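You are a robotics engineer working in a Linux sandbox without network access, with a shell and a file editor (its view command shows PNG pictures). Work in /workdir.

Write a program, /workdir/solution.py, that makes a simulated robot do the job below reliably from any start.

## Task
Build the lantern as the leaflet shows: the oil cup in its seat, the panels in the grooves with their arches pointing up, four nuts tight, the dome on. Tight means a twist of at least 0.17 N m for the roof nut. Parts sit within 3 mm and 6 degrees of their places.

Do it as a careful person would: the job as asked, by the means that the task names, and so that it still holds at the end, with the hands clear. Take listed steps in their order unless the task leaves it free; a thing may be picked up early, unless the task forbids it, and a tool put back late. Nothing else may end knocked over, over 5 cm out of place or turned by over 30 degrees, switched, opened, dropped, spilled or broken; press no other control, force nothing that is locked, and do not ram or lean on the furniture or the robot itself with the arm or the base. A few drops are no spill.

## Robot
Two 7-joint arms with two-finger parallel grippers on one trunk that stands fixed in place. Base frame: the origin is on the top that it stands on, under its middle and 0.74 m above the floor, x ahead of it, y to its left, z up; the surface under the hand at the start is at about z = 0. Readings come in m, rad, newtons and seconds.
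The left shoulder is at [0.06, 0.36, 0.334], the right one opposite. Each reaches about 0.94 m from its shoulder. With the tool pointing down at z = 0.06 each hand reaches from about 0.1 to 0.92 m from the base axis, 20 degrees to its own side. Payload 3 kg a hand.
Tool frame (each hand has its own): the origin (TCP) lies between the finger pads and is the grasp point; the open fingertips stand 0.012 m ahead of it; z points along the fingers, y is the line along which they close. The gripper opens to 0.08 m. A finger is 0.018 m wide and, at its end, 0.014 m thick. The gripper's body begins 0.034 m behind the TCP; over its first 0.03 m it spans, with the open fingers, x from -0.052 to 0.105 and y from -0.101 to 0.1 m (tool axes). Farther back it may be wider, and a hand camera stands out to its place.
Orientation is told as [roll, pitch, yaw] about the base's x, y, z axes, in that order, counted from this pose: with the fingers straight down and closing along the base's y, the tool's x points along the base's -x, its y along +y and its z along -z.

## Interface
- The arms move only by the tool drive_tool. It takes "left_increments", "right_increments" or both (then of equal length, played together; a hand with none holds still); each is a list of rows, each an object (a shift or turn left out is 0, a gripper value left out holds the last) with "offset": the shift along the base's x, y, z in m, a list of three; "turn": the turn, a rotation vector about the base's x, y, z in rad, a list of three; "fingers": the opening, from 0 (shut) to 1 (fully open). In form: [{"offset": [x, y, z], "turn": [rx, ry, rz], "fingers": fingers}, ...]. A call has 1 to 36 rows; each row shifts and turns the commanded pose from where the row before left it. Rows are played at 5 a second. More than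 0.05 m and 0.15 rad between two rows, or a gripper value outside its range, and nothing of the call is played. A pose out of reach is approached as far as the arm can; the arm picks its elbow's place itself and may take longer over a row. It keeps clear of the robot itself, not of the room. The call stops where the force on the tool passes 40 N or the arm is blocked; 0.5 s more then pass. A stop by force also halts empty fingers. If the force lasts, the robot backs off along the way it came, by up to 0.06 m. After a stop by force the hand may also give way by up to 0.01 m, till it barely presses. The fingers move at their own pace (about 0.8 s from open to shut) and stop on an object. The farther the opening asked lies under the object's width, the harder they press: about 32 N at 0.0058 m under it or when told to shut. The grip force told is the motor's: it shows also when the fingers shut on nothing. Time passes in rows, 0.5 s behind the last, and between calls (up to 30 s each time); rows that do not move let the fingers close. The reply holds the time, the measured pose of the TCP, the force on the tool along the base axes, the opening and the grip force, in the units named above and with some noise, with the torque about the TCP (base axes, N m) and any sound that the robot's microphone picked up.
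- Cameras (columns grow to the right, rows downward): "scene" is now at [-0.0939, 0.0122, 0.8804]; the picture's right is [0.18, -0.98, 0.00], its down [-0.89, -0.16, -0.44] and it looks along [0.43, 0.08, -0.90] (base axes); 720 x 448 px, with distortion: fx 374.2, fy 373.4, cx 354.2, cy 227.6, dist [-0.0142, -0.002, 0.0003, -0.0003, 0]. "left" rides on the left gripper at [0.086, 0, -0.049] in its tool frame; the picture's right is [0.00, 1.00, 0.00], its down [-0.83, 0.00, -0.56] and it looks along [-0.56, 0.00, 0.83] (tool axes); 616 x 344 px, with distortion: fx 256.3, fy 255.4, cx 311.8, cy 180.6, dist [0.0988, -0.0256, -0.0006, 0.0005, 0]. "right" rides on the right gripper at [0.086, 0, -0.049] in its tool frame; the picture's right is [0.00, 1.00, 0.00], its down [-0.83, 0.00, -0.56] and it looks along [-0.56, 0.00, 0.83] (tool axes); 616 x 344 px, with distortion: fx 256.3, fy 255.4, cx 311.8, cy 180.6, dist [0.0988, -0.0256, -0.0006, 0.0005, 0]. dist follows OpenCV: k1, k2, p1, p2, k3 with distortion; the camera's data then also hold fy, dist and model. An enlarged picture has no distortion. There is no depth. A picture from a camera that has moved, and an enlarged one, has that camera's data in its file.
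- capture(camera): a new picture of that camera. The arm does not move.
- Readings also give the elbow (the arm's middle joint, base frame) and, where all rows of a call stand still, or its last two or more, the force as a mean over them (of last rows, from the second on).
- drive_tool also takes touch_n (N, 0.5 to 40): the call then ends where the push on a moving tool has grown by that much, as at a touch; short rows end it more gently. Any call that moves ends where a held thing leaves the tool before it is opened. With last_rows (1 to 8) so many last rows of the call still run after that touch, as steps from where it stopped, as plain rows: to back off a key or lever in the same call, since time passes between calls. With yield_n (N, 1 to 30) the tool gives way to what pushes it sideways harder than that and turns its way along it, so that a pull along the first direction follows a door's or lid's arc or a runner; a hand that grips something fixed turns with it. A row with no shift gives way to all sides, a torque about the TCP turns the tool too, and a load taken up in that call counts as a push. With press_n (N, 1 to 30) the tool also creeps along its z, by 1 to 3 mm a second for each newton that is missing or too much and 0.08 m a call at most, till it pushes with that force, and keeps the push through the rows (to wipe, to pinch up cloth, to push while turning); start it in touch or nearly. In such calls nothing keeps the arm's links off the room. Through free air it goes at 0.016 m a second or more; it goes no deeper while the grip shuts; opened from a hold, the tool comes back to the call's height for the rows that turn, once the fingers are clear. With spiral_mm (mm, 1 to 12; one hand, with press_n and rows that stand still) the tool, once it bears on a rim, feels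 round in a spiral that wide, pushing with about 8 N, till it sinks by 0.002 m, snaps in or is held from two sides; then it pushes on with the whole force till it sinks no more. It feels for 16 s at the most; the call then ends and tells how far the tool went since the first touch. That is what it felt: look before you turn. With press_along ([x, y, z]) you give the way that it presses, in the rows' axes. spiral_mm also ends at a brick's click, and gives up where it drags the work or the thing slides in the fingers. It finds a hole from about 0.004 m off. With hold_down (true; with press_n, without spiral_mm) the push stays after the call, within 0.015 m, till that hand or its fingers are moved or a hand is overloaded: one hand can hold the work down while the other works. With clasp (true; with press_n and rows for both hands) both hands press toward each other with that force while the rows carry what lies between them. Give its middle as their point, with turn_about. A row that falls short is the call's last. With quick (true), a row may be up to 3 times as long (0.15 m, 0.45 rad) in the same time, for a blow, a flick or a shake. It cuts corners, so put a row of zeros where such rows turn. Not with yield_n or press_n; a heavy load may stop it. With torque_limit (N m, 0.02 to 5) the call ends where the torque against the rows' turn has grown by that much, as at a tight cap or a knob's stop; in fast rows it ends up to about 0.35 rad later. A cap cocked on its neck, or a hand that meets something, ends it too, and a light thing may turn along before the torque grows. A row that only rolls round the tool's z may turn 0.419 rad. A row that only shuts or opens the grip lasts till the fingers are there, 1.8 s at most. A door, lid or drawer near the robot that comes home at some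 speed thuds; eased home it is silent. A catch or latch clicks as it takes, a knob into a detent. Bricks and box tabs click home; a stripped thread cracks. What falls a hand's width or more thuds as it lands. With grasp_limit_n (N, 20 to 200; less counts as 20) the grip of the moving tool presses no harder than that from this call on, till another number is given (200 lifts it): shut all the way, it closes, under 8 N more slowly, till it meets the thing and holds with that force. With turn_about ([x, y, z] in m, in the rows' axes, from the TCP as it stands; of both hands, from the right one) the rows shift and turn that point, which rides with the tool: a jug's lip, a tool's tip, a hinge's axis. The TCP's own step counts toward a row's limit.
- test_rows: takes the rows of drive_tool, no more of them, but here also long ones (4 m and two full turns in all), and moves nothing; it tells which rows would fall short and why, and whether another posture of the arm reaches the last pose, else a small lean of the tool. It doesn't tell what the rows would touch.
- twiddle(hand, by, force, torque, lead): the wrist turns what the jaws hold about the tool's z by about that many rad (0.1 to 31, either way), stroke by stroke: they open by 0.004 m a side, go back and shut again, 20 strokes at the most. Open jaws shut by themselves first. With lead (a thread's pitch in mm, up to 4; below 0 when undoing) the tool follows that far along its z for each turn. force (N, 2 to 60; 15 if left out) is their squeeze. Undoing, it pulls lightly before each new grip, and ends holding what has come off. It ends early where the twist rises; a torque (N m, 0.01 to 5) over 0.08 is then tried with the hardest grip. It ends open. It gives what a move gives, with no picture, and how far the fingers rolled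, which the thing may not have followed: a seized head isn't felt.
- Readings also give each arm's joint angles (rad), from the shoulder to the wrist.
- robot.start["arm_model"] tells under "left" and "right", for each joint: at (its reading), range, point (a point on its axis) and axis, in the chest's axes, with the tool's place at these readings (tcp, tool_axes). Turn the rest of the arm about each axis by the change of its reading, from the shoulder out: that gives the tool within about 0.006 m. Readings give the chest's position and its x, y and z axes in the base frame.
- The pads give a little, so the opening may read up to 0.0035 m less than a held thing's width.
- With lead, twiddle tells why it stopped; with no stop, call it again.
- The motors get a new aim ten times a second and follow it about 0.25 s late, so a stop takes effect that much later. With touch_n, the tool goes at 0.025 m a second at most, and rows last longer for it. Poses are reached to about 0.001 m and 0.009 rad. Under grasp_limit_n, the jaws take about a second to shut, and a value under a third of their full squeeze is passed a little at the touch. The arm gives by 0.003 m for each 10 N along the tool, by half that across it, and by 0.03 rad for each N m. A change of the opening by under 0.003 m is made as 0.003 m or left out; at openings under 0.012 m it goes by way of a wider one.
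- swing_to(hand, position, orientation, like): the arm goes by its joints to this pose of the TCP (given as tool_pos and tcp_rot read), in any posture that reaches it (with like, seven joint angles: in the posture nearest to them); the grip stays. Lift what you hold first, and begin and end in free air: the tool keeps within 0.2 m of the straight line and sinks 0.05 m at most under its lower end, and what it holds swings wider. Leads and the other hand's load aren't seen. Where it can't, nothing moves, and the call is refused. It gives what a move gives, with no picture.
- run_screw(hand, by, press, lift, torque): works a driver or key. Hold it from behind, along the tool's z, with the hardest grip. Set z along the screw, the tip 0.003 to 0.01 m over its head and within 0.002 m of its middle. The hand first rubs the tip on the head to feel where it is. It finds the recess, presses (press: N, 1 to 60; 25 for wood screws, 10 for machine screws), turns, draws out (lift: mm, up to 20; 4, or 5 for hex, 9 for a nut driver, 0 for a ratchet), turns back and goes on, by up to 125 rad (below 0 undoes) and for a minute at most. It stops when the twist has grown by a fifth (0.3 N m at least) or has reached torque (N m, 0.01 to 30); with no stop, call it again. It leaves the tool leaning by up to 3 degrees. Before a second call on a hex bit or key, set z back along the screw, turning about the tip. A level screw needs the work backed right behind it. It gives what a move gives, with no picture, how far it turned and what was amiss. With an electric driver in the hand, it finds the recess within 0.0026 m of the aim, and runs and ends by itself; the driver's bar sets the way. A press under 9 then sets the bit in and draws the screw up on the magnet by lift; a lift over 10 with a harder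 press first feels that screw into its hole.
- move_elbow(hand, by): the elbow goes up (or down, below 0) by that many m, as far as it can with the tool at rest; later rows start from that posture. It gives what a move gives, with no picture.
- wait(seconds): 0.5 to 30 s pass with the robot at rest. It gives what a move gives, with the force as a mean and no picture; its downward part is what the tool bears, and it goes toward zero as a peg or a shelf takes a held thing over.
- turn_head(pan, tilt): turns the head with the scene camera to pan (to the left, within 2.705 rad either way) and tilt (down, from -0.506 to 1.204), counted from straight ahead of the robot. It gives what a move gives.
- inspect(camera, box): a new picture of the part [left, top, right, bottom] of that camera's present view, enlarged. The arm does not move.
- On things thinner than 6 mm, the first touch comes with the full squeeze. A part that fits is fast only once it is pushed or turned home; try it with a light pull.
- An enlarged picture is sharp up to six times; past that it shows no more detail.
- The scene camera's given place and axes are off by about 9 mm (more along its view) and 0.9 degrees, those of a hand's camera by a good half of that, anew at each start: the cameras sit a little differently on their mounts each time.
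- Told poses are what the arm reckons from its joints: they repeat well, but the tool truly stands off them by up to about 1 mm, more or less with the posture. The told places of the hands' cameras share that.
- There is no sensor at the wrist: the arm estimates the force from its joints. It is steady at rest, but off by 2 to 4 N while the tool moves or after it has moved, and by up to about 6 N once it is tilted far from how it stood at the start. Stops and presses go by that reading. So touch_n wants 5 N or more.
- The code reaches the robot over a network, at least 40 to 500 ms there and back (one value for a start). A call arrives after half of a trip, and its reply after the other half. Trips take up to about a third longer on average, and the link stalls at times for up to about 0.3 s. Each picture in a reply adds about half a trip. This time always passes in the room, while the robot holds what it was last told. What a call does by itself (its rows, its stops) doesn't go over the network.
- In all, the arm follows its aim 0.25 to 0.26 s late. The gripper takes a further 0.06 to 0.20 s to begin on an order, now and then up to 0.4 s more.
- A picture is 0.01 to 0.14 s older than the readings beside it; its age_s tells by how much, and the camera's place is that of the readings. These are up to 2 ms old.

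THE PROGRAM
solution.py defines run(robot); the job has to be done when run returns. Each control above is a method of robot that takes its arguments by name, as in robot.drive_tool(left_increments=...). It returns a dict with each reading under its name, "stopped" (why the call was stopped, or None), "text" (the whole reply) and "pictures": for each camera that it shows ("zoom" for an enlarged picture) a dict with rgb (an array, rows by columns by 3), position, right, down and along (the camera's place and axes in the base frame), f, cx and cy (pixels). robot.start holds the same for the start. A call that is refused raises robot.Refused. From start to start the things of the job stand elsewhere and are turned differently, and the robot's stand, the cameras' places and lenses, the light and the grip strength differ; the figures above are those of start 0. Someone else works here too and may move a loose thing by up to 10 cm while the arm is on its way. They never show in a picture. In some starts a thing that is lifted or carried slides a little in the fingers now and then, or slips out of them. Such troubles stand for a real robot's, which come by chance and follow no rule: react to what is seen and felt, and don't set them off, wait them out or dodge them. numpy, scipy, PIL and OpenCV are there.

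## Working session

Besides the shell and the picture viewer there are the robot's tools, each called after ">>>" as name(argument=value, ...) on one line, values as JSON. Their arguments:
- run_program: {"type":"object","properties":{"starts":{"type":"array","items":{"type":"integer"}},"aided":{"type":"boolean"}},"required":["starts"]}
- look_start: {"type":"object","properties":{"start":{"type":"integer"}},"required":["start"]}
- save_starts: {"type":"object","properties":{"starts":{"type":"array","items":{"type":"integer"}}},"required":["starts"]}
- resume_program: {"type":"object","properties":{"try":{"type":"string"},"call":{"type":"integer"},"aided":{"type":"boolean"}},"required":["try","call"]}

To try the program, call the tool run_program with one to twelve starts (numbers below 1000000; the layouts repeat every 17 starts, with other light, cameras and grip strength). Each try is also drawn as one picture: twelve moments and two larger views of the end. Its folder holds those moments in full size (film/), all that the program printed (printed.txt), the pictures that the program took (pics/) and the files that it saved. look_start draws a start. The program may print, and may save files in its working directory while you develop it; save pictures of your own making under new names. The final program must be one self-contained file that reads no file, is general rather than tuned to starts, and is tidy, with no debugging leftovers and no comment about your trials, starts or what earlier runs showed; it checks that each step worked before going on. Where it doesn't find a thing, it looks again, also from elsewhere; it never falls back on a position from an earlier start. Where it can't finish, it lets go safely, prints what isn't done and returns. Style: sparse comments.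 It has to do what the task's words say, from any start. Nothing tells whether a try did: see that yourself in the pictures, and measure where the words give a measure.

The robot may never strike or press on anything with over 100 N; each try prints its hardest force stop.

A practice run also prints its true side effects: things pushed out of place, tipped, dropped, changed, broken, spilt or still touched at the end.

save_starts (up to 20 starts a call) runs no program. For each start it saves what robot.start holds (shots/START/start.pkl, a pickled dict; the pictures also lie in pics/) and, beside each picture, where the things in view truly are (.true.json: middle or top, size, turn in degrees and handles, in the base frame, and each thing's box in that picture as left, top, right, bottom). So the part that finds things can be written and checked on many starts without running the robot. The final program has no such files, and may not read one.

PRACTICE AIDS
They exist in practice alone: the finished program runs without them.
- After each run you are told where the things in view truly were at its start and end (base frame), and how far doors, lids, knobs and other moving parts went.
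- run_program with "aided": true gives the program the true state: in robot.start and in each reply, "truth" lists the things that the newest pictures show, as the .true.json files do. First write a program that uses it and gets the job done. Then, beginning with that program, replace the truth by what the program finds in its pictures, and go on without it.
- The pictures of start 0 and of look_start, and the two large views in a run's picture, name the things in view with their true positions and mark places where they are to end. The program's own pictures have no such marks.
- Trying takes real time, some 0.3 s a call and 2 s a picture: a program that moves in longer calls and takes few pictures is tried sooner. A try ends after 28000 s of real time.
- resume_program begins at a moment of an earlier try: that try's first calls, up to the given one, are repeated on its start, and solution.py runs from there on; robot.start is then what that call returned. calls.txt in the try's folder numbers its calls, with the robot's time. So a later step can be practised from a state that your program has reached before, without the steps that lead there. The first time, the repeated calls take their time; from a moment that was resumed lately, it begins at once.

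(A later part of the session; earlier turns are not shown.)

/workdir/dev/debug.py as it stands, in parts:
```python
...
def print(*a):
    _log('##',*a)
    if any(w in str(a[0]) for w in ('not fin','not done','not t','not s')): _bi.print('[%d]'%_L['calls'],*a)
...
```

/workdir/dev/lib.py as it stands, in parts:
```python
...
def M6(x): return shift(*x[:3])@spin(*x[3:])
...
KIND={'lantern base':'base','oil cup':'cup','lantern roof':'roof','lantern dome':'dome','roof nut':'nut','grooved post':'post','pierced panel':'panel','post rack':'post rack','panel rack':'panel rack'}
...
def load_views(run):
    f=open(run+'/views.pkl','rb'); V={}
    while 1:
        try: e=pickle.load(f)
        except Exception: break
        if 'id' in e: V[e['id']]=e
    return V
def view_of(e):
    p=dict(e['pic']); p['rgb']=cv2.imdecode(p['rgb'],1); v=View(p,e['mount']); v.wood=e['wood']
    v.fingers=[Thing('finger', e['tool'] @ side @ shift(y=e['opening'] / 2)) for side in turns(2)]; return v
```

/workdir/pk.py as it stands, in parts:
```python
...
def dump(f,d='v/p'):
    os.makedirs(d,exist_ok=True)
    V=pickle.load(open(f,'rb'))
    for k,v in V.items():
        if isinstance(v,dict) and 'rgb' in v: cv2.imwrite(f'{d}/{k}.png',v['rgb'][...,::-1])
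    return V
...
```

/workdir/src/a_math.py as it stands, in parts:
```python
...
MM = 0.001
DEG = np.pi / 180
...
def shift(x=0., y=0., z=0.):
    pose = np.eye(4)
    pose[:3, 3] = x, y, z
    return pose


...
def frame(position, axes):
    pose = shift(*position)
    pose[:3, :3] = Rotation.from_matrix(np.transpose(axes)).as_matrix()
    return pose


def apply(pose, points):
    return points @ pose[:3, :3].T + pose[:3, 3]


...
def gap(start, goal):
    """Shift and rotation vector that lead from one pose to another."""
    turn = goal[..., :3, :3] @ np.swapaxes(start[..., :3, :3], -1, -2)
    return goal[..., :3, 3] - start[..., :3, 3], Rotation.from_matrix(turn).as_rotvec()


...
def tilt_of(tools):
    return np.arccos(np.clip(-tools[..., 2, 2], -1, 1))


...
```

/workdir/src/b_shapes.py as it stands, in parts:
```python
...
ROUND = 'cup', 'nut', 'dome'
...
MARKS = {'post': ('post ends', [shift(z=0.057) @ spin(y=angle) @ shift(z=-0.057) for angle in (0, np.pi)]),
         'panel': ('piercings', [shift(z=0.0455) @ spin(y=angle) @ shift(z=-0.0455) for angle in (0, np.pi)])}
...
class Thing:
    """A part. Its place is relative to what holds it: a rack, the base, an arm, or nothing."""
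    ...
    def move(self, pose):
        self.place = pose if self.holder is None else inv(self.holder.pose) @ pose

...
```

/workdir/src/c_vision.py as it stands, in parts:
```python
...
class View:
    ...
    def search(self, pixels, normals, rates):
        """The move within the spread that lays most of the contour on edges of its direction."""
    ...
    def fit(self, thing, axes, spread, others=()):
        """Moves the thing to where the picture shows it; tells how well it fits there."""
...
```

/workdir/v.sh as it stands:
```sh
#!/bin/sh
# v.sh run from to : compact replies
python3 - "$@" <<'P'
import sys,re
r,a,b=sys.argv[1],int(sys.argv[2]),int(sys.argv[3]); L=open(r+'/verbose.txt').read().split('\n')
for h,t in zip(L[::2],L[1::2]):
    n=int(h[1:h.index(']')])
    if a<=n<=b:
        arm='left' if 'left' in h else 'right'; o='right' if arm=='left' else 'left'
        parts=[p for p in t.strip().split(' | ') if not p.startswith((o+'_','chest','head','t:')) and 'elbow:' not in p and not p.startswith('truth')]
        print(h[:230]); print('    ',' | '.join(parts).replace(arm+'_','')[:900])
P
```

View /workdir/v/a.png

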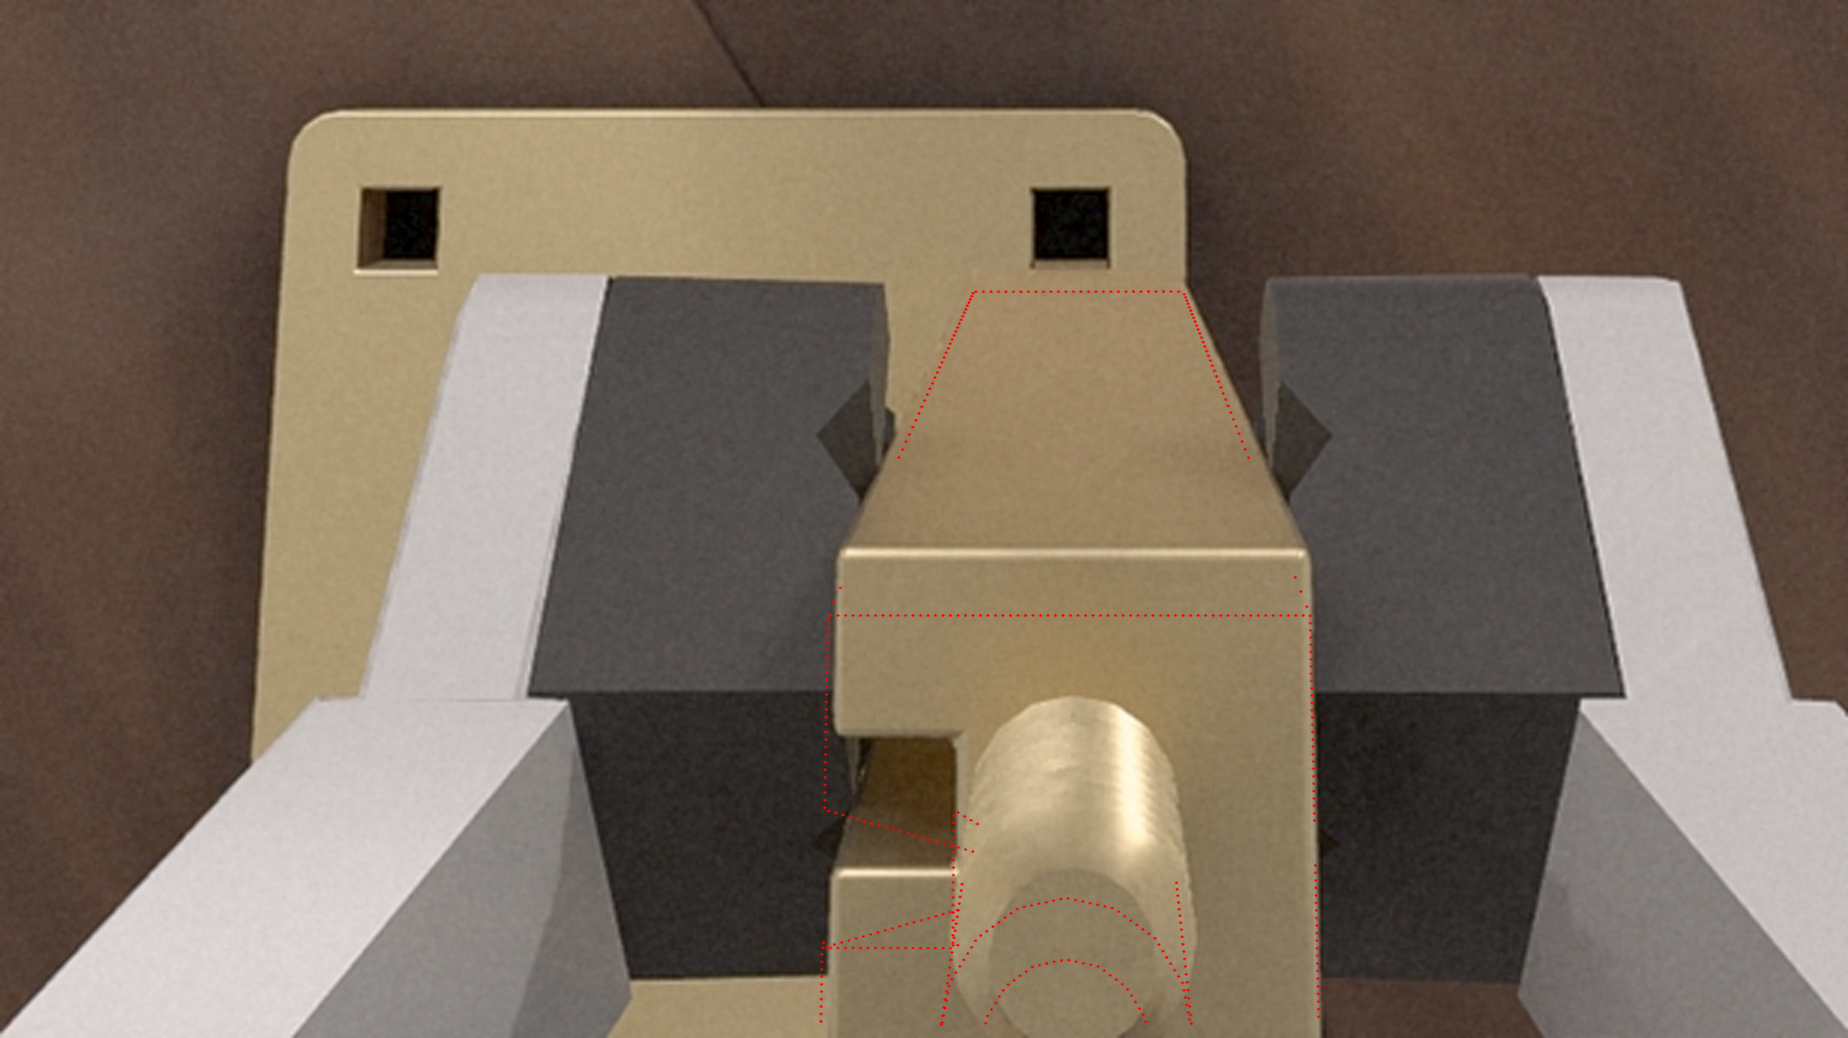

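```bash
cd /workdir; cat > dev/q1.py <<'P'
# slides: change of (truth - model) of a held part between the last view before the take and the views while held
import os,re; os.environ['OMP_NUM_THREADS']='1'
exec(open('/workdir/dev/lib.py').read())
MID={'base':9,'cup':13,'roof':9,'dome':39,'nut':16.7,'post':57.5,'panel':45.5}
def off(e,k,P):
    c=apply(P,np.array([0,0,MID[k]*MM])); L=[u for u in e['truth'] if KIND.get(u['name'])==k]
    if not L: return None
    u=min(L,key=lambda u:norm(c-u['centre'])); return np.array(u['centre'])-c,u['tilt']
for run in sys.argv[1:]:
    if not os.path.exists(run+'/views.pkl'): continue
    V=load_views(run); prev=None
    for i,e in V.items():
        h=[(k,P) for k,P,hh in e['state'] if hh==e['arm']]
        if h and not prev:
            k,P=h[0]; o=off(e,k,P)
            if o and (norm(o[0])>.0028 or (run.endswith('65') and i==180)):
                T=e['tool']; print(run[5:],i,k,'tool tilt %.0f'%(tilt_of(T)/DEG),'world',(o[0]/MM).round(1),'tool',(T[:3,:3].T@o[0]/MM).round(1),'tilt %.0f/%s'%(np.arccos(np.clip(P[2,2],-1,1))/DEG,o[1]))
        prev=bool(h)
P
python3 dev/q1.py runs/03[1-9]* | head -70; ./v.sh runs/039_start65 172 179 | cut -c1-330
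```

```text
032_start1 359 nut tool tilt 0 world [ 2.9 -6.4 -4. ] tool [5.8 4.1 4. ] tilt 0/90
032_start3 188 post tool tilt 12 world [-3.9  1.  -0.6] tool [-3.8 -0.3  1.4] tilt 0/1
032_start3 340 panel tool tilt 0 world [0.  2.7 0.8] tool [-2.7  0.4 -0.8] tilt 0/0
032_start3 465 nut tool tilt 0 world [  0.2   0.7 -11.3] tool [ 0.6 -0.4 11.3] tilt 0/1
032_start3 617 nut tool tilt 0 world [ 4.1 -4.1 -7.3] tool [-5.8  0.7  7.3] tilt 0/112
032_start4 86 nut tool tilt 46 world [-0.3  1.1 -4.9] tool [-2.7  0.2  4.2] tilt 16/18
032_start4 289 post tool tilt 0 world [2.2 1.9 0.2] tool [-2.7 -0.9 -0.2] tilt 0/1
032_start4 311 panel tool tilt 0 world [ 3.3 -1.   0.2] tool [-3.4  0.9 -0.2] tilt 0/0
033_start14 117 nut tool tilt 28 world [-1.3  0.6 -3.8] tool [0.6 0.1 4. ] tilt 16/19
033_start2 456 panel tool tilt 0 world [ 0.9  1.9 -6.7] tool [-2.1  0.2  6.7] tilt 0/0
033_start2 918 nut tool tilt 31 world [ 1.6  0.8 -5.1] tool [ 1.1 -0.1  5.3] tilt 93/96
034_start0 201 nut tool tilt 46 world [-0.6  0.9 -3.1] tool [-2.6  0.9  1.8] tilt 16/15
034_start0 407 panel tool tilt 28 world [-0.1 -3.7 -0.1] tool [-3.2 -0.1  1.9] tilt 90/90
034_start0 757 dome tool tilt 0 world [ 0.4 -1.2 -4. ] tool [-1.2  0.1  4. ] tilt 0/1
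034_start1 151 nut tool tilt 46 world [ 0.8  1.3 -2.5] tool [-0.8  0.1  2.8] tilt 16/15
034_start1 168 cup tool tilt 12 world [2.  2.5 0.8] tool [-2.1  2.3 -1.3] tilt 0/0
034_start1 192 post tool tilt 24 world [-2.9 -0.4  0.2] tool [-2.  -2.   0.7] tilt 0/1
034_start1 571 panel tool tilt 28 world [ 1.   3.7 -0.9] tool [-2.8 -1.   2.5] tilt 90/90
034_start1 671 panel tool tilt 12 world [1.2 3.3 0.6] tool [-3.2  1.1 -1.3] tilt 0/0
034_start1 1500 nut tool tilt 0 world [-3.2  1.5  0.6] tool [-2.9 -1.9 -0.6] tilt 0/0
034_start14 184 post tool tilt 46 world [  0.7   0.3 -11.7] tool [-9.  -0.1  7.6] tilt 0/1
034_start6 176 nut tool tilt 28 world [ 0.9 -0.3  2.7] tool [-0.6 -0.7 -2.7] tilt 16/16
034_start6 197 nut tool tilt 54 world [ 0.5  0.6 -3.4] tool [-3.1 -0.5  1.5] tilt 8/7
034_start6 218 nut tool tilt 46 world [-0.2  2.3  4. ] tool [ 4.5 -0.2 -1.1] tilt 16/16
034_start6 586 post tool tilt 24 world [ 1.4  2.8 -0.1] tool [-2.9  0.3 -1.2] tilt 0/0
034_start6 686 panel tool tilt 12 world [-1.6 -2.6  0. ] tool [-3.   0.1  0.6] tilt 0/0
034_start6 1327 roof tool tilt 12 world [ 0.9  1.4 -3.6] tool [-0.9  0.1  3.9] tilt 0/0
034_start8 216 nut tool tilt 46 world [ 1.7  2.5 10.7] tool [ 9.8  0.2 -5.2] tilt 16/16
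037_start52 130 nut tool tilt 46 world [ 0.6 -0.8 -2.9] tool [-2.8  0.1  1.2] tilt 16/16
037_start53 805 nut tool tilt 0 world [ 0.9 -1.4 -3. ] tool [-1.5  0.6  3. ] tilt 0/0
037_start53 918 nut tool tilt 0 world [-0.2 -1.6 -2.7] tool [-1.5 -0.5  2.7] tilt 0/0
037_start54 125 nut tool tilt 46 world [-0.9  0.9 -3.2] tool [-2.5  1.2  2. ] tilt 16/16
037_start54 208 cup tool tilt 0 world [-2.7  1.1  0.1] tool [-2.9  0.1 -0.1] tilt 0/1
037_start55 62 nut tool tilt 0 world [-12.5   1.6 -29.9] tool [  1.5 -12.4  29.9] tilt 93/90
037_start55 549 nut tool tilt 0 world [-0.2  0.6 -3. ] tool [-0.6  0.   3. ] tilt 0/0
037_start57 130 nut tool tilt 46 world [-0.1  0.1 -4.2] tool [-3.   0.2  2.8] tilt 16/15
037_start59 166 nut tool tilt 46 world [-0.5 -0.4  7. ] tool [ 4.9  0.6 -5. ] tilt 16/15
037_start59 231 nut tool tilt 0 world [-2.  -2.5  0. ] tool [-3.1 -0.5 -0. ] tilt 93/93
037_start59 250 nut tool tilt 46 world [ 0.   0.3 -3.2] tool [-2.4  0.2  2.1] tilt 16/15
037_start59 340 nut tool tilt 54 world [-0.4  0.3 -4.8] tool [-3.7 -0.4  3. ] tilt 8/8
039_start61 60 nut tool tilt 0 world [ 1.8  3.8 -0.3] tool [-4.2  0.3  0.3] tilt 93/93
039_start61 124 nut tool tilt 15 world [-0.6 -3.1 -1.7] tool [-3.5 -0.6  0.9] tilt 93/93
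039_start62 84 nut tool tilt 0 world [-1.9  2.5  1.2] tool [-3.1  0.4 -1.2] tilt 93/93
039_start62 169 nut tool tilt 46 world [-0.1  1.9 -2.5] tool [-3.1  0.1  0.3] tilt 16/16
039_start62 290 post tool tilt 24 world [-3.2 -2.1 -0.9] tool [-3.  -1.1  2.3] tilt 0/1
039_start62 387 panel tool tilt 0 world [ 1.3  2.8 -0.4] tool [-3.   0.7  0.4] tilt 0/0
039_start63 93 nut tool tilt 0 world [-2.  -2.5  1.2] tool [-3.1 -0.5 -1.2] tilt 93/95
039_start63 310 post tool tilt 24 world [-2.9 -1.4  0.5] tool [-3.1  0.4  0.8] tilt 0/1
039_start63 516 roof tool tilt 0 world [-0.2 -0.4 -6.5] tool [ 0.2 -0.4  6.5] tilt 0/0
039_start64 113 nut tool tilt 0 world [-2.8 -0.3  0.2] tool [-2.8  0.3 -0.2] tilt 93/93
039_start65 180 post tool tilt 46 world [-0.4 -0.6 -0.9] tool [-0.2  0.   1.1] tilt 0/0
[172] drive_tool {'right_increments': '1 rows sum [ -0.18   0.32 -14.8 ] [-0.24 -0.34 -0.02] []'} 
     tool_pos: [0.1418, 0.1877, 0.1284] | tcp_rot: [-0.007, 0.801, 0.202] | contact_force: [-1.4, -1.6, 2.6] | wrist_torque: [0.15, -0.14, 0.02] | opening: 0.0283 | grasp_force: 0.0 | joint angles: [0.941, 0.578, 0.314, 1.88, 0.532, 1.218, 0.719] | right joints allow a turn about the tool's z of: [1.396, -5.236]
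[173] drive_tool {'right_increments': '8 rows sum [ -0.16   0.11 -31.4 ] [ 0.07  0.13 -0.09] []', 'touch_n': 7} 
     tool_pos: [0.1417, 0.1877, 0.0973] | tcp_rot: [-0.007, 0.801, 0.201] | contact_force: [-0.1, -0.6, 2.4] | wrist_torque: [0.2, -0.1, 0.12] | opening: 0.0283 | grasp_force: 0.1 | joint angles: [0.948, 0.641, 0.309, 1.871, 0.525, 1.171, 0.696] | right joints allow a turn about the tool's z of: [1.396, -5.236]
[174] drive_tool {'right_increments': '1 rows sum [0 0 0] [0. 0. 0.] [0.0]'} 
     tool_pos: [0.1418, 0.1877, 0.0973] | tcp_rot: [0.0, 0.806, 0.206] | contact_force: [0.5, -0.7, 2.1] | mean force: [0.3, -0.71, 2.19] | wrist_torque: [0.09, -0.1, 0.16] | opening: 0.014 | grasp_force: 21.0 | joint angles: [0.942, 0.642, 0.311, 1.871, 0.531, 1.173, 0.689] | right joints allow a turn about the tool's z of: [1.
[175] drive_tool {'right_increments': '2 rows sum [0. 0. 4.] [0. 0. 0.] []'} 
     tool_pos: [0.1414, 0.1873, 0.1006] | tcp_rot: [0.0, 0.808, 0.206] | contact_force: [0.9, -1.6, 0.3] | wrist_torque: [0.18, -0.09, 0.11] | opening: 0.014 | grasp_force: 21.2 | joint angles: [0.941, 0.634, 0.312, 1.874, 0.531, 1.178, 0.693] | right joints allow a turn about the tool's z of: [1.396, -5.236]
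[176] drive_tool {'right_increments': '4 rows sum [ 0.  0. 16.] [0. 0. 0.] []'} 
     tool_pos: [0.142, 0.1876, 0.117] | tcp_rot: [0.0, 0.808, 0.206] | contact_force: [-0.6, -2.1, 0.4] | wrist_torque: [0.21, -0.01, -0.09] | opening: 0.014 | grasp_force: 20.7 | joint angles: [0.935, 0.602, 0.318, 1.878, 0.532, 1.203, 0.705] | right joints allow a turn about the tool's z of: [1.396, -5.236]
[177] drive_tool {'right_increments': '4 rows sum [  0.   0. 115.] [0. 0. 0.] []'} 
     tool_pos: [0.1416, 0.1871, 0.2333] | tcp_rot: [-0.002, 0.804, 0.202] | contact_force: [-1.1, 0.1, -1.0] | wrist_torque: [-0.08, -0.08, 0.03] | opening: 0.014 | grasp_force: 21.0 | joint angles: [0.895, 0.398, 0.349, 1.869, 0.55, 1.388, 0.803] | right joints allow a turn about the tool's z of: [1.222, -5.411]
[178] swing_to {'hand': 'right', 'position': [0.258, -0.008, 0.255], 'orientation': [0.146, 0.803, 0.652], 'like': [0.823, 0.124, 0.072, 2.135, 0.312, 1.639, 0.205]} 
     tool_pos: [0.2574, -0.0079, 0.255] | tcp_rot: [0.139, 0.805, 0.644] | contact_force: [-1.4, -1.1, -0.3] | wrist_torque: [0.07, -0.02, -0.04] | opening: 0.014 | grasp_force: 21.3 | joint angles: [0.719, 0.126, 0.18, 2.136, 0.304, 1.635, 0.222]
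[179] swing_to {'hand': 'right', 'position': [0.186, -0.129, 0.228], 'orientation': [0.0, 0.803, 0.997], 'like': [1.01, -0.169, 0.034, 2.559, 0.038, 1.555, 0.028]} 
     tool_pos: [0.1864, -0.1286, 0.2287] | tcp_rot: [0.004, 0.803, 0.997] | contact_force: [0.3, -0.7, 0.9] | wrist_torque: [0.19, -0.09, 0.02] | opening: 0.014 | grasp_force: 20.5 | joint angles: [0.962, -0.169, 0.08, 2.557, 0.045, 1.555, 0.021]
```

```bash
cd /workdir; cat > dev/q2.py <<'P'
import os,re; os.environ['OMP_NUM_THREADS']=os.environ['OPENBLAS_NUM_THREADS']='1'
exec(open('/workdir/dev/lib.py').read())
MID={'base':9,'cup':13,'roof':9,'dome':39,'nut':16.7,'post':57.5,'panel':45.5}
def off(e,k,P):
    c=apply(P,np.array([0,0,MID[k]*MM])); L=[u for u in e['truth'] if KIND.get(u['name'])==k]
    if not L: return np.full(3,np.nan)
    u=min(L,key=lambda u:norm(c-u['centre'])); return e['tool'][:3,:3].T@(np.array(u['centre'])-c)/MM
def one(run):
    if not os.path.exists(run+'/views.pkl'): return []
    V=load_views(run); prev=None; out=[]
    for i,e in V.items():
        known=[Thing(k,p) for k,p,h in e['state']]
        for t in known: t.load=[]
        h=[t for t,(k,P,hh) in zip(known,e['state']) if hh==e['arm']]
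        if h and not prev:
            thing=h[0]; view=view_of(e); before=thing.pose; T=e['tool']; tried=[]
            play = np.array([0.0002, 0.0006, 0, 0.008, 0.015, 0.01] if thing.kind in MARKS else [0.001, 0.0006, 0, 0.003, 0.003, 0])
            level = frame(T[:3, 3], [np.cross(T[:3, 1], [0, 0, 1]), T[:3, 1], [0, 0, 1]])
            for drop,side in ((0,0),(.003,0),(.011,0),(0,.003)):
                thing.move(shift(z=-drop) @ before)
                if thing.kind in ROUND: s=view.fit(thing, level, [0.0003+side, 0.0006, 0.004*(not side), 0, 0, 0], known)
                else:
                    if drop or side: view.fit(thing, level, [side, 0, 0.004*bool(drop), 0, 0, 0], known)
                    s=view.fit(thing,T,play,known)
                tried.append((s,(level[:3,:3].T@gap(before,thing.pose)[0]/MM).round(1),off(e,thing.kind,thing.pose).round(1)))
            out.append((run[5:]+':%d'%i,thing.kind,round(tilt_of(T)/DEG),tried))
        prev=bool(h)
    return out
import multiprocessing as mp
with mp.Pool(2) as p: R=sum(p.map(one,sys.argv[1:],1),[])
pickle.dump(R,open('/tmp/q2.pkl','wb'))
for n,k,tl,tr in R:
    b=max(range(3),key=lambda j:tr[j][0]-(0,.054,.118)[j])
    if tr[3][0]>tr[b][0]+.06: print(n,k,tl,'best%d %.2f'%(b,tr[b][0]),tr[b][1],tr[b][2],'side %.2f'%tr[3][0],tr[3][1],tr[3][2])
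for k in MID:
    A=[max(t[0] for t in r[3][:3]) for r in R if r[1]==k]
    if A: print(k,len(A),np.percentile(A,[0,5,25,50,95]))
P
time python3 dev/q2.py runs/037* runs/039* runs/034*
```

```text
037_start52:86 nut 46 best0 0.49 [-0.3  0.6 -3.9] [ 2.4 -0.3 -2.1] side 0.58 [-0.9  0.7  0. ] [-0.9 -0.3  0.2]
037_start52:243 post 46 best1 0.45 [-1.8 -0.6 -6.8] [ 3.9  0.6 -5.1] side 0.68 [-2.3 -1.3 -0. ] [-1.9  1.4 -1.4]
037_start52:266 post 36 best1 0.64 [-0.6 -0.1 -2.8] [ 0.9  0.8 -3.2] side 0.78 [-1.  -0.3 -0. ] [-1.4  1.1 -1.5]
037_start52:640 dome 0 best0 0.61 [-0.2 -0.3 -2.6] [ 0.4  1.3 -2.5] side 0.71 [-2.1 -1.   0. ] [-1.5  1.9  0.1]
037_start54:564 nut 0 best0 0.56 [-0.   0.2 -1. ] [-1.1 -0.4 -1.4] side 0.62 [-1.6  0.4 -0. ] [-2.6 -0.6 -0.4]
037_start55:216 post 24 best1 0.71 [ 0.1 -0.4  0.8] [-1.6  0.3  0.3] side 0.82 [ 0.3 -0.4  0. ] [-0.9  0.3 -0.3]
037_start59:39 nut 0 best0 0.50 [-0.1 -0.4 -0.6] [-1.   1.1 -0.7] side 0.61 [-1.7 -0.5  0. ] [-2.6  1.1 -0.1]
037_start59:340 nut 54 best1 0.31 [-0.5 -0.5 -5.6] [ 0.5  0.1 -0.7] side 0.38 [-1.7 -0.8 -0. ] [-4.7  0.4  1.6]
039_start61:82 nut 54 best0 0.24 [-0.2  0.3  3.5] [-4.2 -0.3  2.8] side 0.56 [-1.2  0.8  0. ] [-2.  -0.8 -0.1]
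039_start61:263 nut 46 best0 0.30 [-0.2  0.4 -5.6] [ 2.9 -0.7 -3.2] side 0.50 [-1.8  0.7  0. ] [-2.3 -0.9 -0.5]
039_start61:683 nut 0 best0 0.57 [-0.   0.  -2.1] [-0.9 -0.1 -1.6] side 0.64 [-2.4 -0.  -0. ] [-3.2 -0.1  0.5]
039_start63:93 nut 0 best0 0.52 [-0.1  0.1  1.9] [-3.2 -0.7  0.8] side 0.59 [ 2.1  0.4 -0. ] [-1.  -0.9 -1.2]
039_start63:247 nut 46 best0 0.40 [-0.5  0.4 -4.7] [ 3.2 -0.2 -3.3] side 0.54 [-1.9  0.2  0. ] [-1.3 -0.  -1.1]
039_start64:74 nut 15 best0 0.29 [-0.   0.1 -1.4] [-2.1 -0.4 -0.4] side 0.41 [1.9 0.5 0. ] [-0.6 -0.8  1.5]
039_start64:176 nut 46 best0 0.48 [-0.3  0.7 -1.7] [-1.3 -0.4 -0.5] side 0.54 [-0.5  0.8  0. ] [-2.7 -0.4  0.5]
039_start65:53 nut 15 best0 0.39 [0.  0.7 0.4] [-1.1  0.  -0.3] side 0.50 [ 0.3  0.9 -0. ] [-0.7 -0.2 -0.6]
039_start65:135 nut 46 best0 0.43 [-0.4 -0.  -1.8] [ 1.6  1.  -1.9] side 0.49 [-1.2  0.3  0. ] [-0.2  0.7 -1.2]
039_start65:180 post 46 best1 0.43 [-1.8  0.1 -7.6] [ 4.7  0.1 -4.7] side 0.67 [-1.1 -0.3 -0.1] [-1.2  0.1 -0. ]
039_start67:222 post 46 best1 0.55 [0.2 0.6 1.7] [-1.8 -0.2  0.1] side 0.76 [0.4 0.7 0. ] [-0.3 -0.3 -0.9]
039_start67:246 post 55 best0 0.63 [-1.4  0.7 -0.2] [-0.2 -1.4 -1.7] side 0.78 [0.2 0.7 0. ] [ 0.  -1.3 -1. ]
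039_start67:555 nut 0 best0 0.59 [-0.   0.2 -0.8] [-0.6  0.1 -0.7] side 0.66 [-0.9  0.2 -0. ] [-1.5  0.1  0. ]
034_start1:151 nut 46 best0 0.37 [-0.5 -0.6 -4.7] [ 2.2  0.6 -0.8] side 0.50 [-1.7 -0.5  0. ] [-2.   0.5  1.6]
034_start1:215 post 36 best1 0.60 [-0.4 -0.9 -1.5] [ 1.6 -0.8 -1.2] side 0.73 [-0.7 -0.8 -0.1] [ 0.2 -0.9 -0.4]
034_start1:249 post 46 best1 0.56 [-0.7 -1.3 -3.2] [ 2.5 -0.8 -1.7] side 0.68 [-1.1 -0.9 -0. ] [-0.3 -1.  -0.1]
034_start1:272 post 36 best0 0.60 [ 1.9 -0.8  0.1] [ 0.3 -0.8 -0.1] side 0.74 [-0.6 -0.6 -0. ] [-0.7 -0.9 -1.1]
034_start6:218 nut 46 best0 0.23 [-0.1  0.4 -4. ] [ 7.3 -0.6 -3.9] side 0.43 [-3.   0.6  0. ] [ 2.4 -0.9 -3.3]
034_start6:586 post 24 best1 0.62 [ 0.7 -0.1  1.8] [-3.3  0.5  0.6] side 0.76 [ 1.3 -0.  -0. ] [-1.7  0.4 -0.6]
034_start6:1046 roof 12 best0 0.37 [-1.2 -0.7  0.2] [-0.4  1.1 -0. ] side 0.63 [-1.8 -0.2 -0. ] [-1.   0.6 -0.4]
034_start8:216 nut 46 best0 0.22 [-0.3  0.3 -4.2] [12.6 -0.1 -8.4] side 0.29 [-2.5 -0.5  0. ] [ 8.1  0.6 -7. ]
034_start8:278 nut 54 best0 0.21 [-0.3  0.  -1.2] [-0.9  0.1  0.8] side 0.61 [-2.3 -0.4  0. ] [-3.1  0.5 -0.1]
cup 20 [0.54 0.62 0.71 0.77 0.83]
roof 22 [0.4  0.41 0.63 0.7  0.75]
dome 18 [0.59 0.61 0.67 0.7  0.77]
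nut 192 [0.22 0.34 0.49 0.53 0.66]
post 84 [0.43 0.6  0.75 0.83 0.9 ]
panel 84 [0.58 0.68 0.75 0.79 0.91]
real	1m0.090s
user	1m56.992s
sys	0m1.107s
```

```bash
cd /workdir; cat > dev/q3.py <<'P'
import os,re; os.environ['OMP_NUM_THREADS']=os.environ['OPENBLAS_NUM_THREADS']='1'
exec(open('/workdir/dev/lib.py').read())
rows=[]
for run in sys.argv[1:]:
    if not os.path.exists(run+'/views.pkl'): continue
    V=load_views(run)
    for l in open(run+'/log.txt'):
        m=re.search(r'fit v(\d+) (\w+\*?) ([\d.]+) mv .* err \[([^\]]*)\]',l)
        if m and float(m[3])>.6 and int(m[1]) in V:
            e=V[int(m[1])]; k=m[2].strip('*'); err=np.array(m[4].split(),float); T=e['tool']
            if norm(err)>6: continue
            lev=frame(T[:3,3],[np.cross(T[:3,1],[0,0,-1]),T[:3,1],[0,0,-1]])
            rows.append((run,e['arm'],m[2],np.arctan2(-T[2,0],-T[2,2])/DEG,T[2,3],*(lev[:3,:3].T@err)))
import collections
G=collections.defaultdict(list)
for r in rows:
    if r[2] in('base','post','post*','cup','cup*','roof','roof*','dome','dome*','panel','panel*'): G[r[2],int(np.round(r[3]/25)*25),int(r[4]/.05)*50].append(r[5:])
for k in sorted(G):
    A=np.array(G[k])
    if len(A)>=8: print(k,len(A),A.mean(0).round(1),A.std(0).round(1))
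P
time python3 dev/q3.py runs/037* runs/039* runs/034* runs/032*
```

```text
('base', -50, 100) 11 [ 0.8 -0.4 -0. ] [0.9 0.9 0. ]
('base', -25, 100) 44 [ 1.3 -0.1 -0. ] [0.6 0.8 0. ]
('base', -25, 150) 27 [ 1.3 -0.4 -0. ] [0.6 1.  0. ]
('base', -25, 200) 22 [ 1.1 -0.6  0. ] [0.8 1.  0. ]
('base', 0, 50) 31 [ 1.  0. -0.] [1.1 0.8 0. ]
('base', 0, 100) 228 [0.9 0.  0. ] [1.  0.8 0. ]
('base', 0, 150) 387 [ 0.6 -0.2 -0. ] [1. 1. 0.]
('base', 0, 200) 291 [ 0.7 -0.2 -0. ] [1.1 1.  0. ]
('base', 0, 250) 101 [ 1.  -0.1 -0. ] [1.2 1.1 0. ]
('base', 0, 300) 8 [ 0.4 -0.5 -0. ] [0.7 0.3 0. ]
('base', 25, 100) 11 [ 1.3 -0.1 -0. ] [1.1 1.  0. ]
('base', 25, 150) 16 [ 0.6 -0.   0. ] [1.1 0.9 0. ]
('base', 25, 200) 11 [ 0.6  0.1 -0. ] [0.9 1.  0. ]
('base', 50, 150) 15 [-0.8 -0.5 -0. ] [1.7 0.5 0. ]
('cup', 0, 0) 10 [ 1.2 -0.2  0. ] [1.  0.7 0. ]
('cup', 0, 100) 54 [0.9 0.  0.1] [1.  1.  0.4]
('cup', 0, 200) 23 [ 1.9 -0.4  0. ] [1.6 0.8 0. ]
('cup*', 0, 50) 70 [1.4 0.1 0.8] [1.  0.9 0.6]
('cup*', 0, 100) 43 [ 1.5 -0.   0.6] [1.  0.8 0.7]
('dome', 0, 100) 35 [ 0.5  0.3 -0. ] [0.8 0.7 0. ]
('dome', 0, 200) 13 [ 1.3 -0.7 -0. ] [1.2 1.4 0. ]
('dome', 0, 250) 40 [ 0.5 -0.3  0. ] [0.9 0.7 0.2]
('dome*', 0, 200) 40 [ 1.  -0.2  0.2] [0.8 0.8 0.5]
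('dome*', 0, 250) 24 [ 0.7 -0.2  0.3] [0.8 0.6 0.4]
('panel', 0, 100) 80 [ 0.8 -0.4  0.2] [0.9 1.6 0.5]
('panel', 0, 150) 133 [ 0.7 -0.1 -0.8] [0.9 0.8 2.4]
('panel*', -25, 150) 12 [-0.7 -1.3  2.3] [0.2 0.2 1.7]
('panel*', 0, 150) 321 [ 0.  -0.4  0.8] [1.2 0.8 1.5]
('panel*', 0, 200) 389 [ 0.7 -0.1  0.6] [1.2 0.7 1.6]
('panel*', 25, 150) 23 [-0.8 -0.1  0.8] [0.5 0.3 0.8]
('panel*', 25, 200) 15 [-0.7 -0.1  1. ] [0.6 0.2 0.7]
('panel*', 50, 150) 76 [-0.6 -0.1  0.7] [1.2 0.3 0.6]
('panel*', 50, 200) 10 [-0.2 -0.1  0.6] [1.1 0.2 0.4]
('post', -50, 150) 8 [ 1.2 -0.4  0.3] [0.8 0.3 1. ]
('post', -25, 100) 20 [ 1.  -0.1  0.5] [0.8 0.5 0. ]
('post', -25, 150) 41 [ 1.1 -0.2  0.6] [0.7 0.9 0.4]
('post', 0, 100) 69 [1.1 0.1 0.5] [1.  0.9 0.2]
('post', 0, 150) 260 [ 0.6 -0.2  0.3] [1.  0.8 1.2]
('post', 0, 200) 96 [ 0.7 -0.2  0.5] [1.2 0.9 0.2]
('post', 25, 150) 26 [ 1.  -0.2 -0.2] [0.9 0.7 1.7]
('post', 50, 150) 30 [ 1.9 -0.1  0.5] [2.1 0.8 0. ]
('post*', -25, 100) 87 [0.9 0.1 0.2] [0.9 0.8 1.6]
('post*', -25, 200) 35 [ 1.  -0.1  0.4] [0.8 0.7 1.1]
('post*', 0, 100) 243 [1.1 0.1 0.4] [0.9 0.7 1. ]
('post*', 0, 200) 150 [1.1 0.2 0.3] [0.9 0.6 0.7]
('post*', 25, 100) 25 [1.7 0.5 0.5] [1.1 0.7 0.7]
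('post*', 25, 200) 11 [1.9 0.2 0.3] [1.2 0.9 0.7]
('roof', 0, 0) 21 [ 0.5 -0.3 -0. ] [0.8 0.8 0. ]
('roof', 0, 50) 18 [ 0.7 -0.3  0. ] [0.5 0.8 0. ]
('roof', 0, 100) 54 [0.4 0.  0. ] [0.9 0.7 0. ]
('roof', 0, 150) 36 [ 0.3 -0.1 -0.1] [0.9 0.8 0.3]
('roof', 0, 200) 41 [ 0.6 -0.4  0. ] [1.2 0.9 0. ]
('roof*', 0, 100) 163 [ 0.8 -0.1  0.3] [0.5 0.5 0.5]
('roof*', 0, 150) 45 [ 1.1 -0.1  0.4] [0.5 0.5 0.4]
('roof*', 0, 200) 48 [ 0.5 -0.   0.1] [0.6 0.5 0.5]
real	0m2.892s
user	0m2.268s
sys	0m0.469s
```

```bash
cd /workdir; cat > dev/q4.py <<'P'
import os,re; os.environ['OMP_NUM_THREADS']=os.environ['OPENBLAS_NUM_THREADS']='1'
exec(open('/workdir/dev/lib.py').read())
ZS={'base':.012,'cup':.022,'roof':.01,'dome':.035,'post':.09,'nut':.015}
A=[];b=[];tag=[]
for run in sys.argv[1:]:
    if not os.path.exists(run+'/views.pkl'): continue
    V=load_views(run); seen=set()
    for l in open(run+'/log.txt'):
        m=re.search(r'fit v(\d+) (\w+) ([\d.]+) mv \[([^\]]*)\].* err \[([^\]]*)\] \S+ tilt ([\d.]+)/0',l)
        if m and m[2] in ZS and float(m[3])>.6 and int(m[1]) in V and (m[1],m[2]) not in seen:
            e=V[int(m[1])]; k=m[2]; err=np.array(m[5].split(),float); T=e['tool']; seen.add((m[1],k))
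            if norm(err)>6 or abs(err[2])>.8: continue
            c=[P for kk,P,h in e['state'] if kk==k]
            if k=='base' and any(kk=='roof' and h=='base' for kk,P,h in e['state']): continue
            if not c: continue
            P=min(c,key=lambda P:norm(P[:2,3]-T[:2,3])); p=P[:3,3]+[0,0,ZS[k]]
            eye=np.array(e['pic']['position']); J=[]
            for j in range(6):
                M=T@M6(np.eye(6)[j]*1e-4)@inv(T); e2,p2=apply(M,eye),apply(M,p); r=p2-e2
                J.append(((e2+r*(p[2]-e2[2])/r[2])-p)[:2]/1e-4)
            A.append(np.array(J).T); b.append(err[:2]*MM); tag.append((run,e['arm'],k,np.arctan2(-T[2,0],-T[2,2])/DEG))
A=np.array(A); b=np.array(b); print(len(A))
tl=np.array([abs(t[3]) for t in tag]); w=np.where(tl>30,3,np.where(tl>10,1.5,1))
for cols in ([0,1],[0,1,2],[0,1,2,4],[0,1,2,3,4,5]):
    X=(A*w[:,None,None]).reshape(-1,6)[:,cols]; x=np.linalg.lstsq(X,(b*w[:,None]).ravel(),rcond=None)[0]; r=b-A[:,:,cols]@x
    print(cols,(x*1000).round(2),'rms',(np.sqrt((r**2).mean())/MM).round(2),'steep',(np.sqrt((r[tl>30]**2).mean())/MM).round(2),(tl>30).sum())
print('before',np.sqrt((b**2).mean())/MM,np.sqrt((b[tl>30]**2).mean())/MM)
import collections
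G=collections.defaultdict(list)
for i,t in enumerate(tag): G[t[:2]].append(i)
for k,I in G.items():
    if len(I)>15:
        X=(A[I]*w[I,None,None]).reshape(-1,6)[:,[0,1,2]]; x=np.linalg.lstsq(np.vstack([X,.5*np.eye(3)]),np.r_[(b[I]*w[I,None]).ravel(),0,0,0],rcond=None)[0]; print(k,len(I),(x/MM).round(1),(np.sqrt(((b[I]-A[I][:,:,:3]@x)**2).mean())/MM).round(1))
P
time python3 dev/q4.py runs/037* runs/039* runs/034* runs/032* runs/031* runs/033*
```

```text
2011
[0, 1] [ 0.77 -0.15] rms 0.98 steep 1.18 140
[0, 1, 2] [ 0.42 -0.14  0.69] rms 0.97 steep 1.13 140
[0, 1, 2, 4] [ 0.36 -0.14  0.69  0.48] rms 0.97 steep 1.13 140
[0, 1, 2, 3, 4, 5] [0.37 0.05 0.69 1.64 0.45 0.02] rms 0.97 steep 1.13 140
before 1.1285775207261635 1.2989693716833466
('runs/037_start52', 'left') 76 [ 0.7 -1.   1.5] 1.2
('runs/037_start53', 'right') 55 [0.9 0.5 0.6] 0.5
('runs/037_start53', 'left') 31 [0.2 0.6 0.2] 0.5
('runs/037_start54', 'right') 57 [ 0.6 -0.3  0.2] 0.5
('runs/037_start54', 'left') 16 [1.5 0.5 0.3] 1.0
('runs/037_start55', 'left') 30 [-0.  -0.9  0.3] 0.8
('runs/037_start55', 'right') 45 [ 1.  0. -0.] 0.4
('runs/037_start57', 'left') 80 [ 1.2 -0.8 -0. ] 0.6
('runs/037_start59', 'left') 52 [ 0.5 -0.4  0.8] 0.6
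('runs/037_start59', 'right') 32 [-0.4 -0.   0.3] 0.4
('runs/039_start60', 'right') 45 [ 0.9 -0.3  0.4] 0.5
('runs/039_start61', 'left') 20 [ 1.3 -0.4  0.3] 0.5
('runs/039_start61', 'right') 56 [-0.9 -0.6  1.1] 0.7
('runs/039_start62', 'right') 70 [ 1.7 -0.4 -0.3] 1.1
('runs/039_start63', 'right') 55 [ 2.  -0.6  0. ] 0.8
('runs/039_start63', 'left') 31 [0.9 0.5 0.2] 0.6
('runs/039_start64', 'left') 23 [0.4 0.2 1.6] 1.0
('runs/039_start64', 'right') 52 [ 2.   0.  -0.3] 0.5
('runs/039_start65', 'left') 67 [-1.1  0.1  1.2] 0.8
('runs/039_start66', 'left') 29 [-0.7 -0.7  1.8] 0.8
('runs/039_start66', 'right') 45 [ 0.3 -0.   0.6] 0.4
('runs/039_start67', 'left') 24 [-0.1  0.4  0.7] 0.5
('runs/039_start67', 'right') 44 [ 1.   0.3 -0.6] 0.8
('runs/034_start0', 'left') 36 [ 0.4 -0.3  0.2] 0.4
('runs/034_start0', 'right') 41 [1.  0.8 0.7] 0.5
('runs/034_start1', 'left') 160 [ 0.3 -0.6  1. ] 1.1
('runs/034_start1', 'right') 42 [ 0.6  0.2 -1.5] 0.5
('runs/034_start14', 'left') 51 [-0.3 -0.1  0.8] 0.6
('runs/034_start14', 'right') 17 [0.5 0.2 0.7] 0.7
('runs/034_start15', 'left') 28 [-1.  -0.6  0.9] 0.8
('runs/034_start15', 'right') 43 [-0.5  0.5  0.8] 0.5
('runs/034_start6', 'left') 93 [1.7 0.6 0.8] 0.7
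('runs/034_start6', 'right') 20 [ 1.9 -0.1 -0.1] 0.5
('runs/034_start8', 'right') 110 [-0.4 -0.3  0.9] 0.4
('runs/032_start3', 'right') 43 [ 2.3  0.6 -0.7] 0.7
('runs/032_start4', 'left') 18 [-0.7  1.   0.2] 0.8
('runs/032_start4', 'right') 35 [1.2 0.6 0.3] 0.8
('runs/032_start5', 'right') 23 [-0.7  0.6  1.2] 0.7
('runs/033_start14', 'left') 28 [-0.8 -0.1  0.9] 0.5
('runs/033_start2', 'left') 16 [ 0.3  0.4 -0.2] 0.5
('runs/033_start2', 'right') 47 [ 0.9 -0.1  0.4] 0.7
('runs/033_start9', 'right') 35 [0.3 0.5 0.1] 0.4
real	0m2.353s
user	0m1.814s
sys	0m0.463s
```

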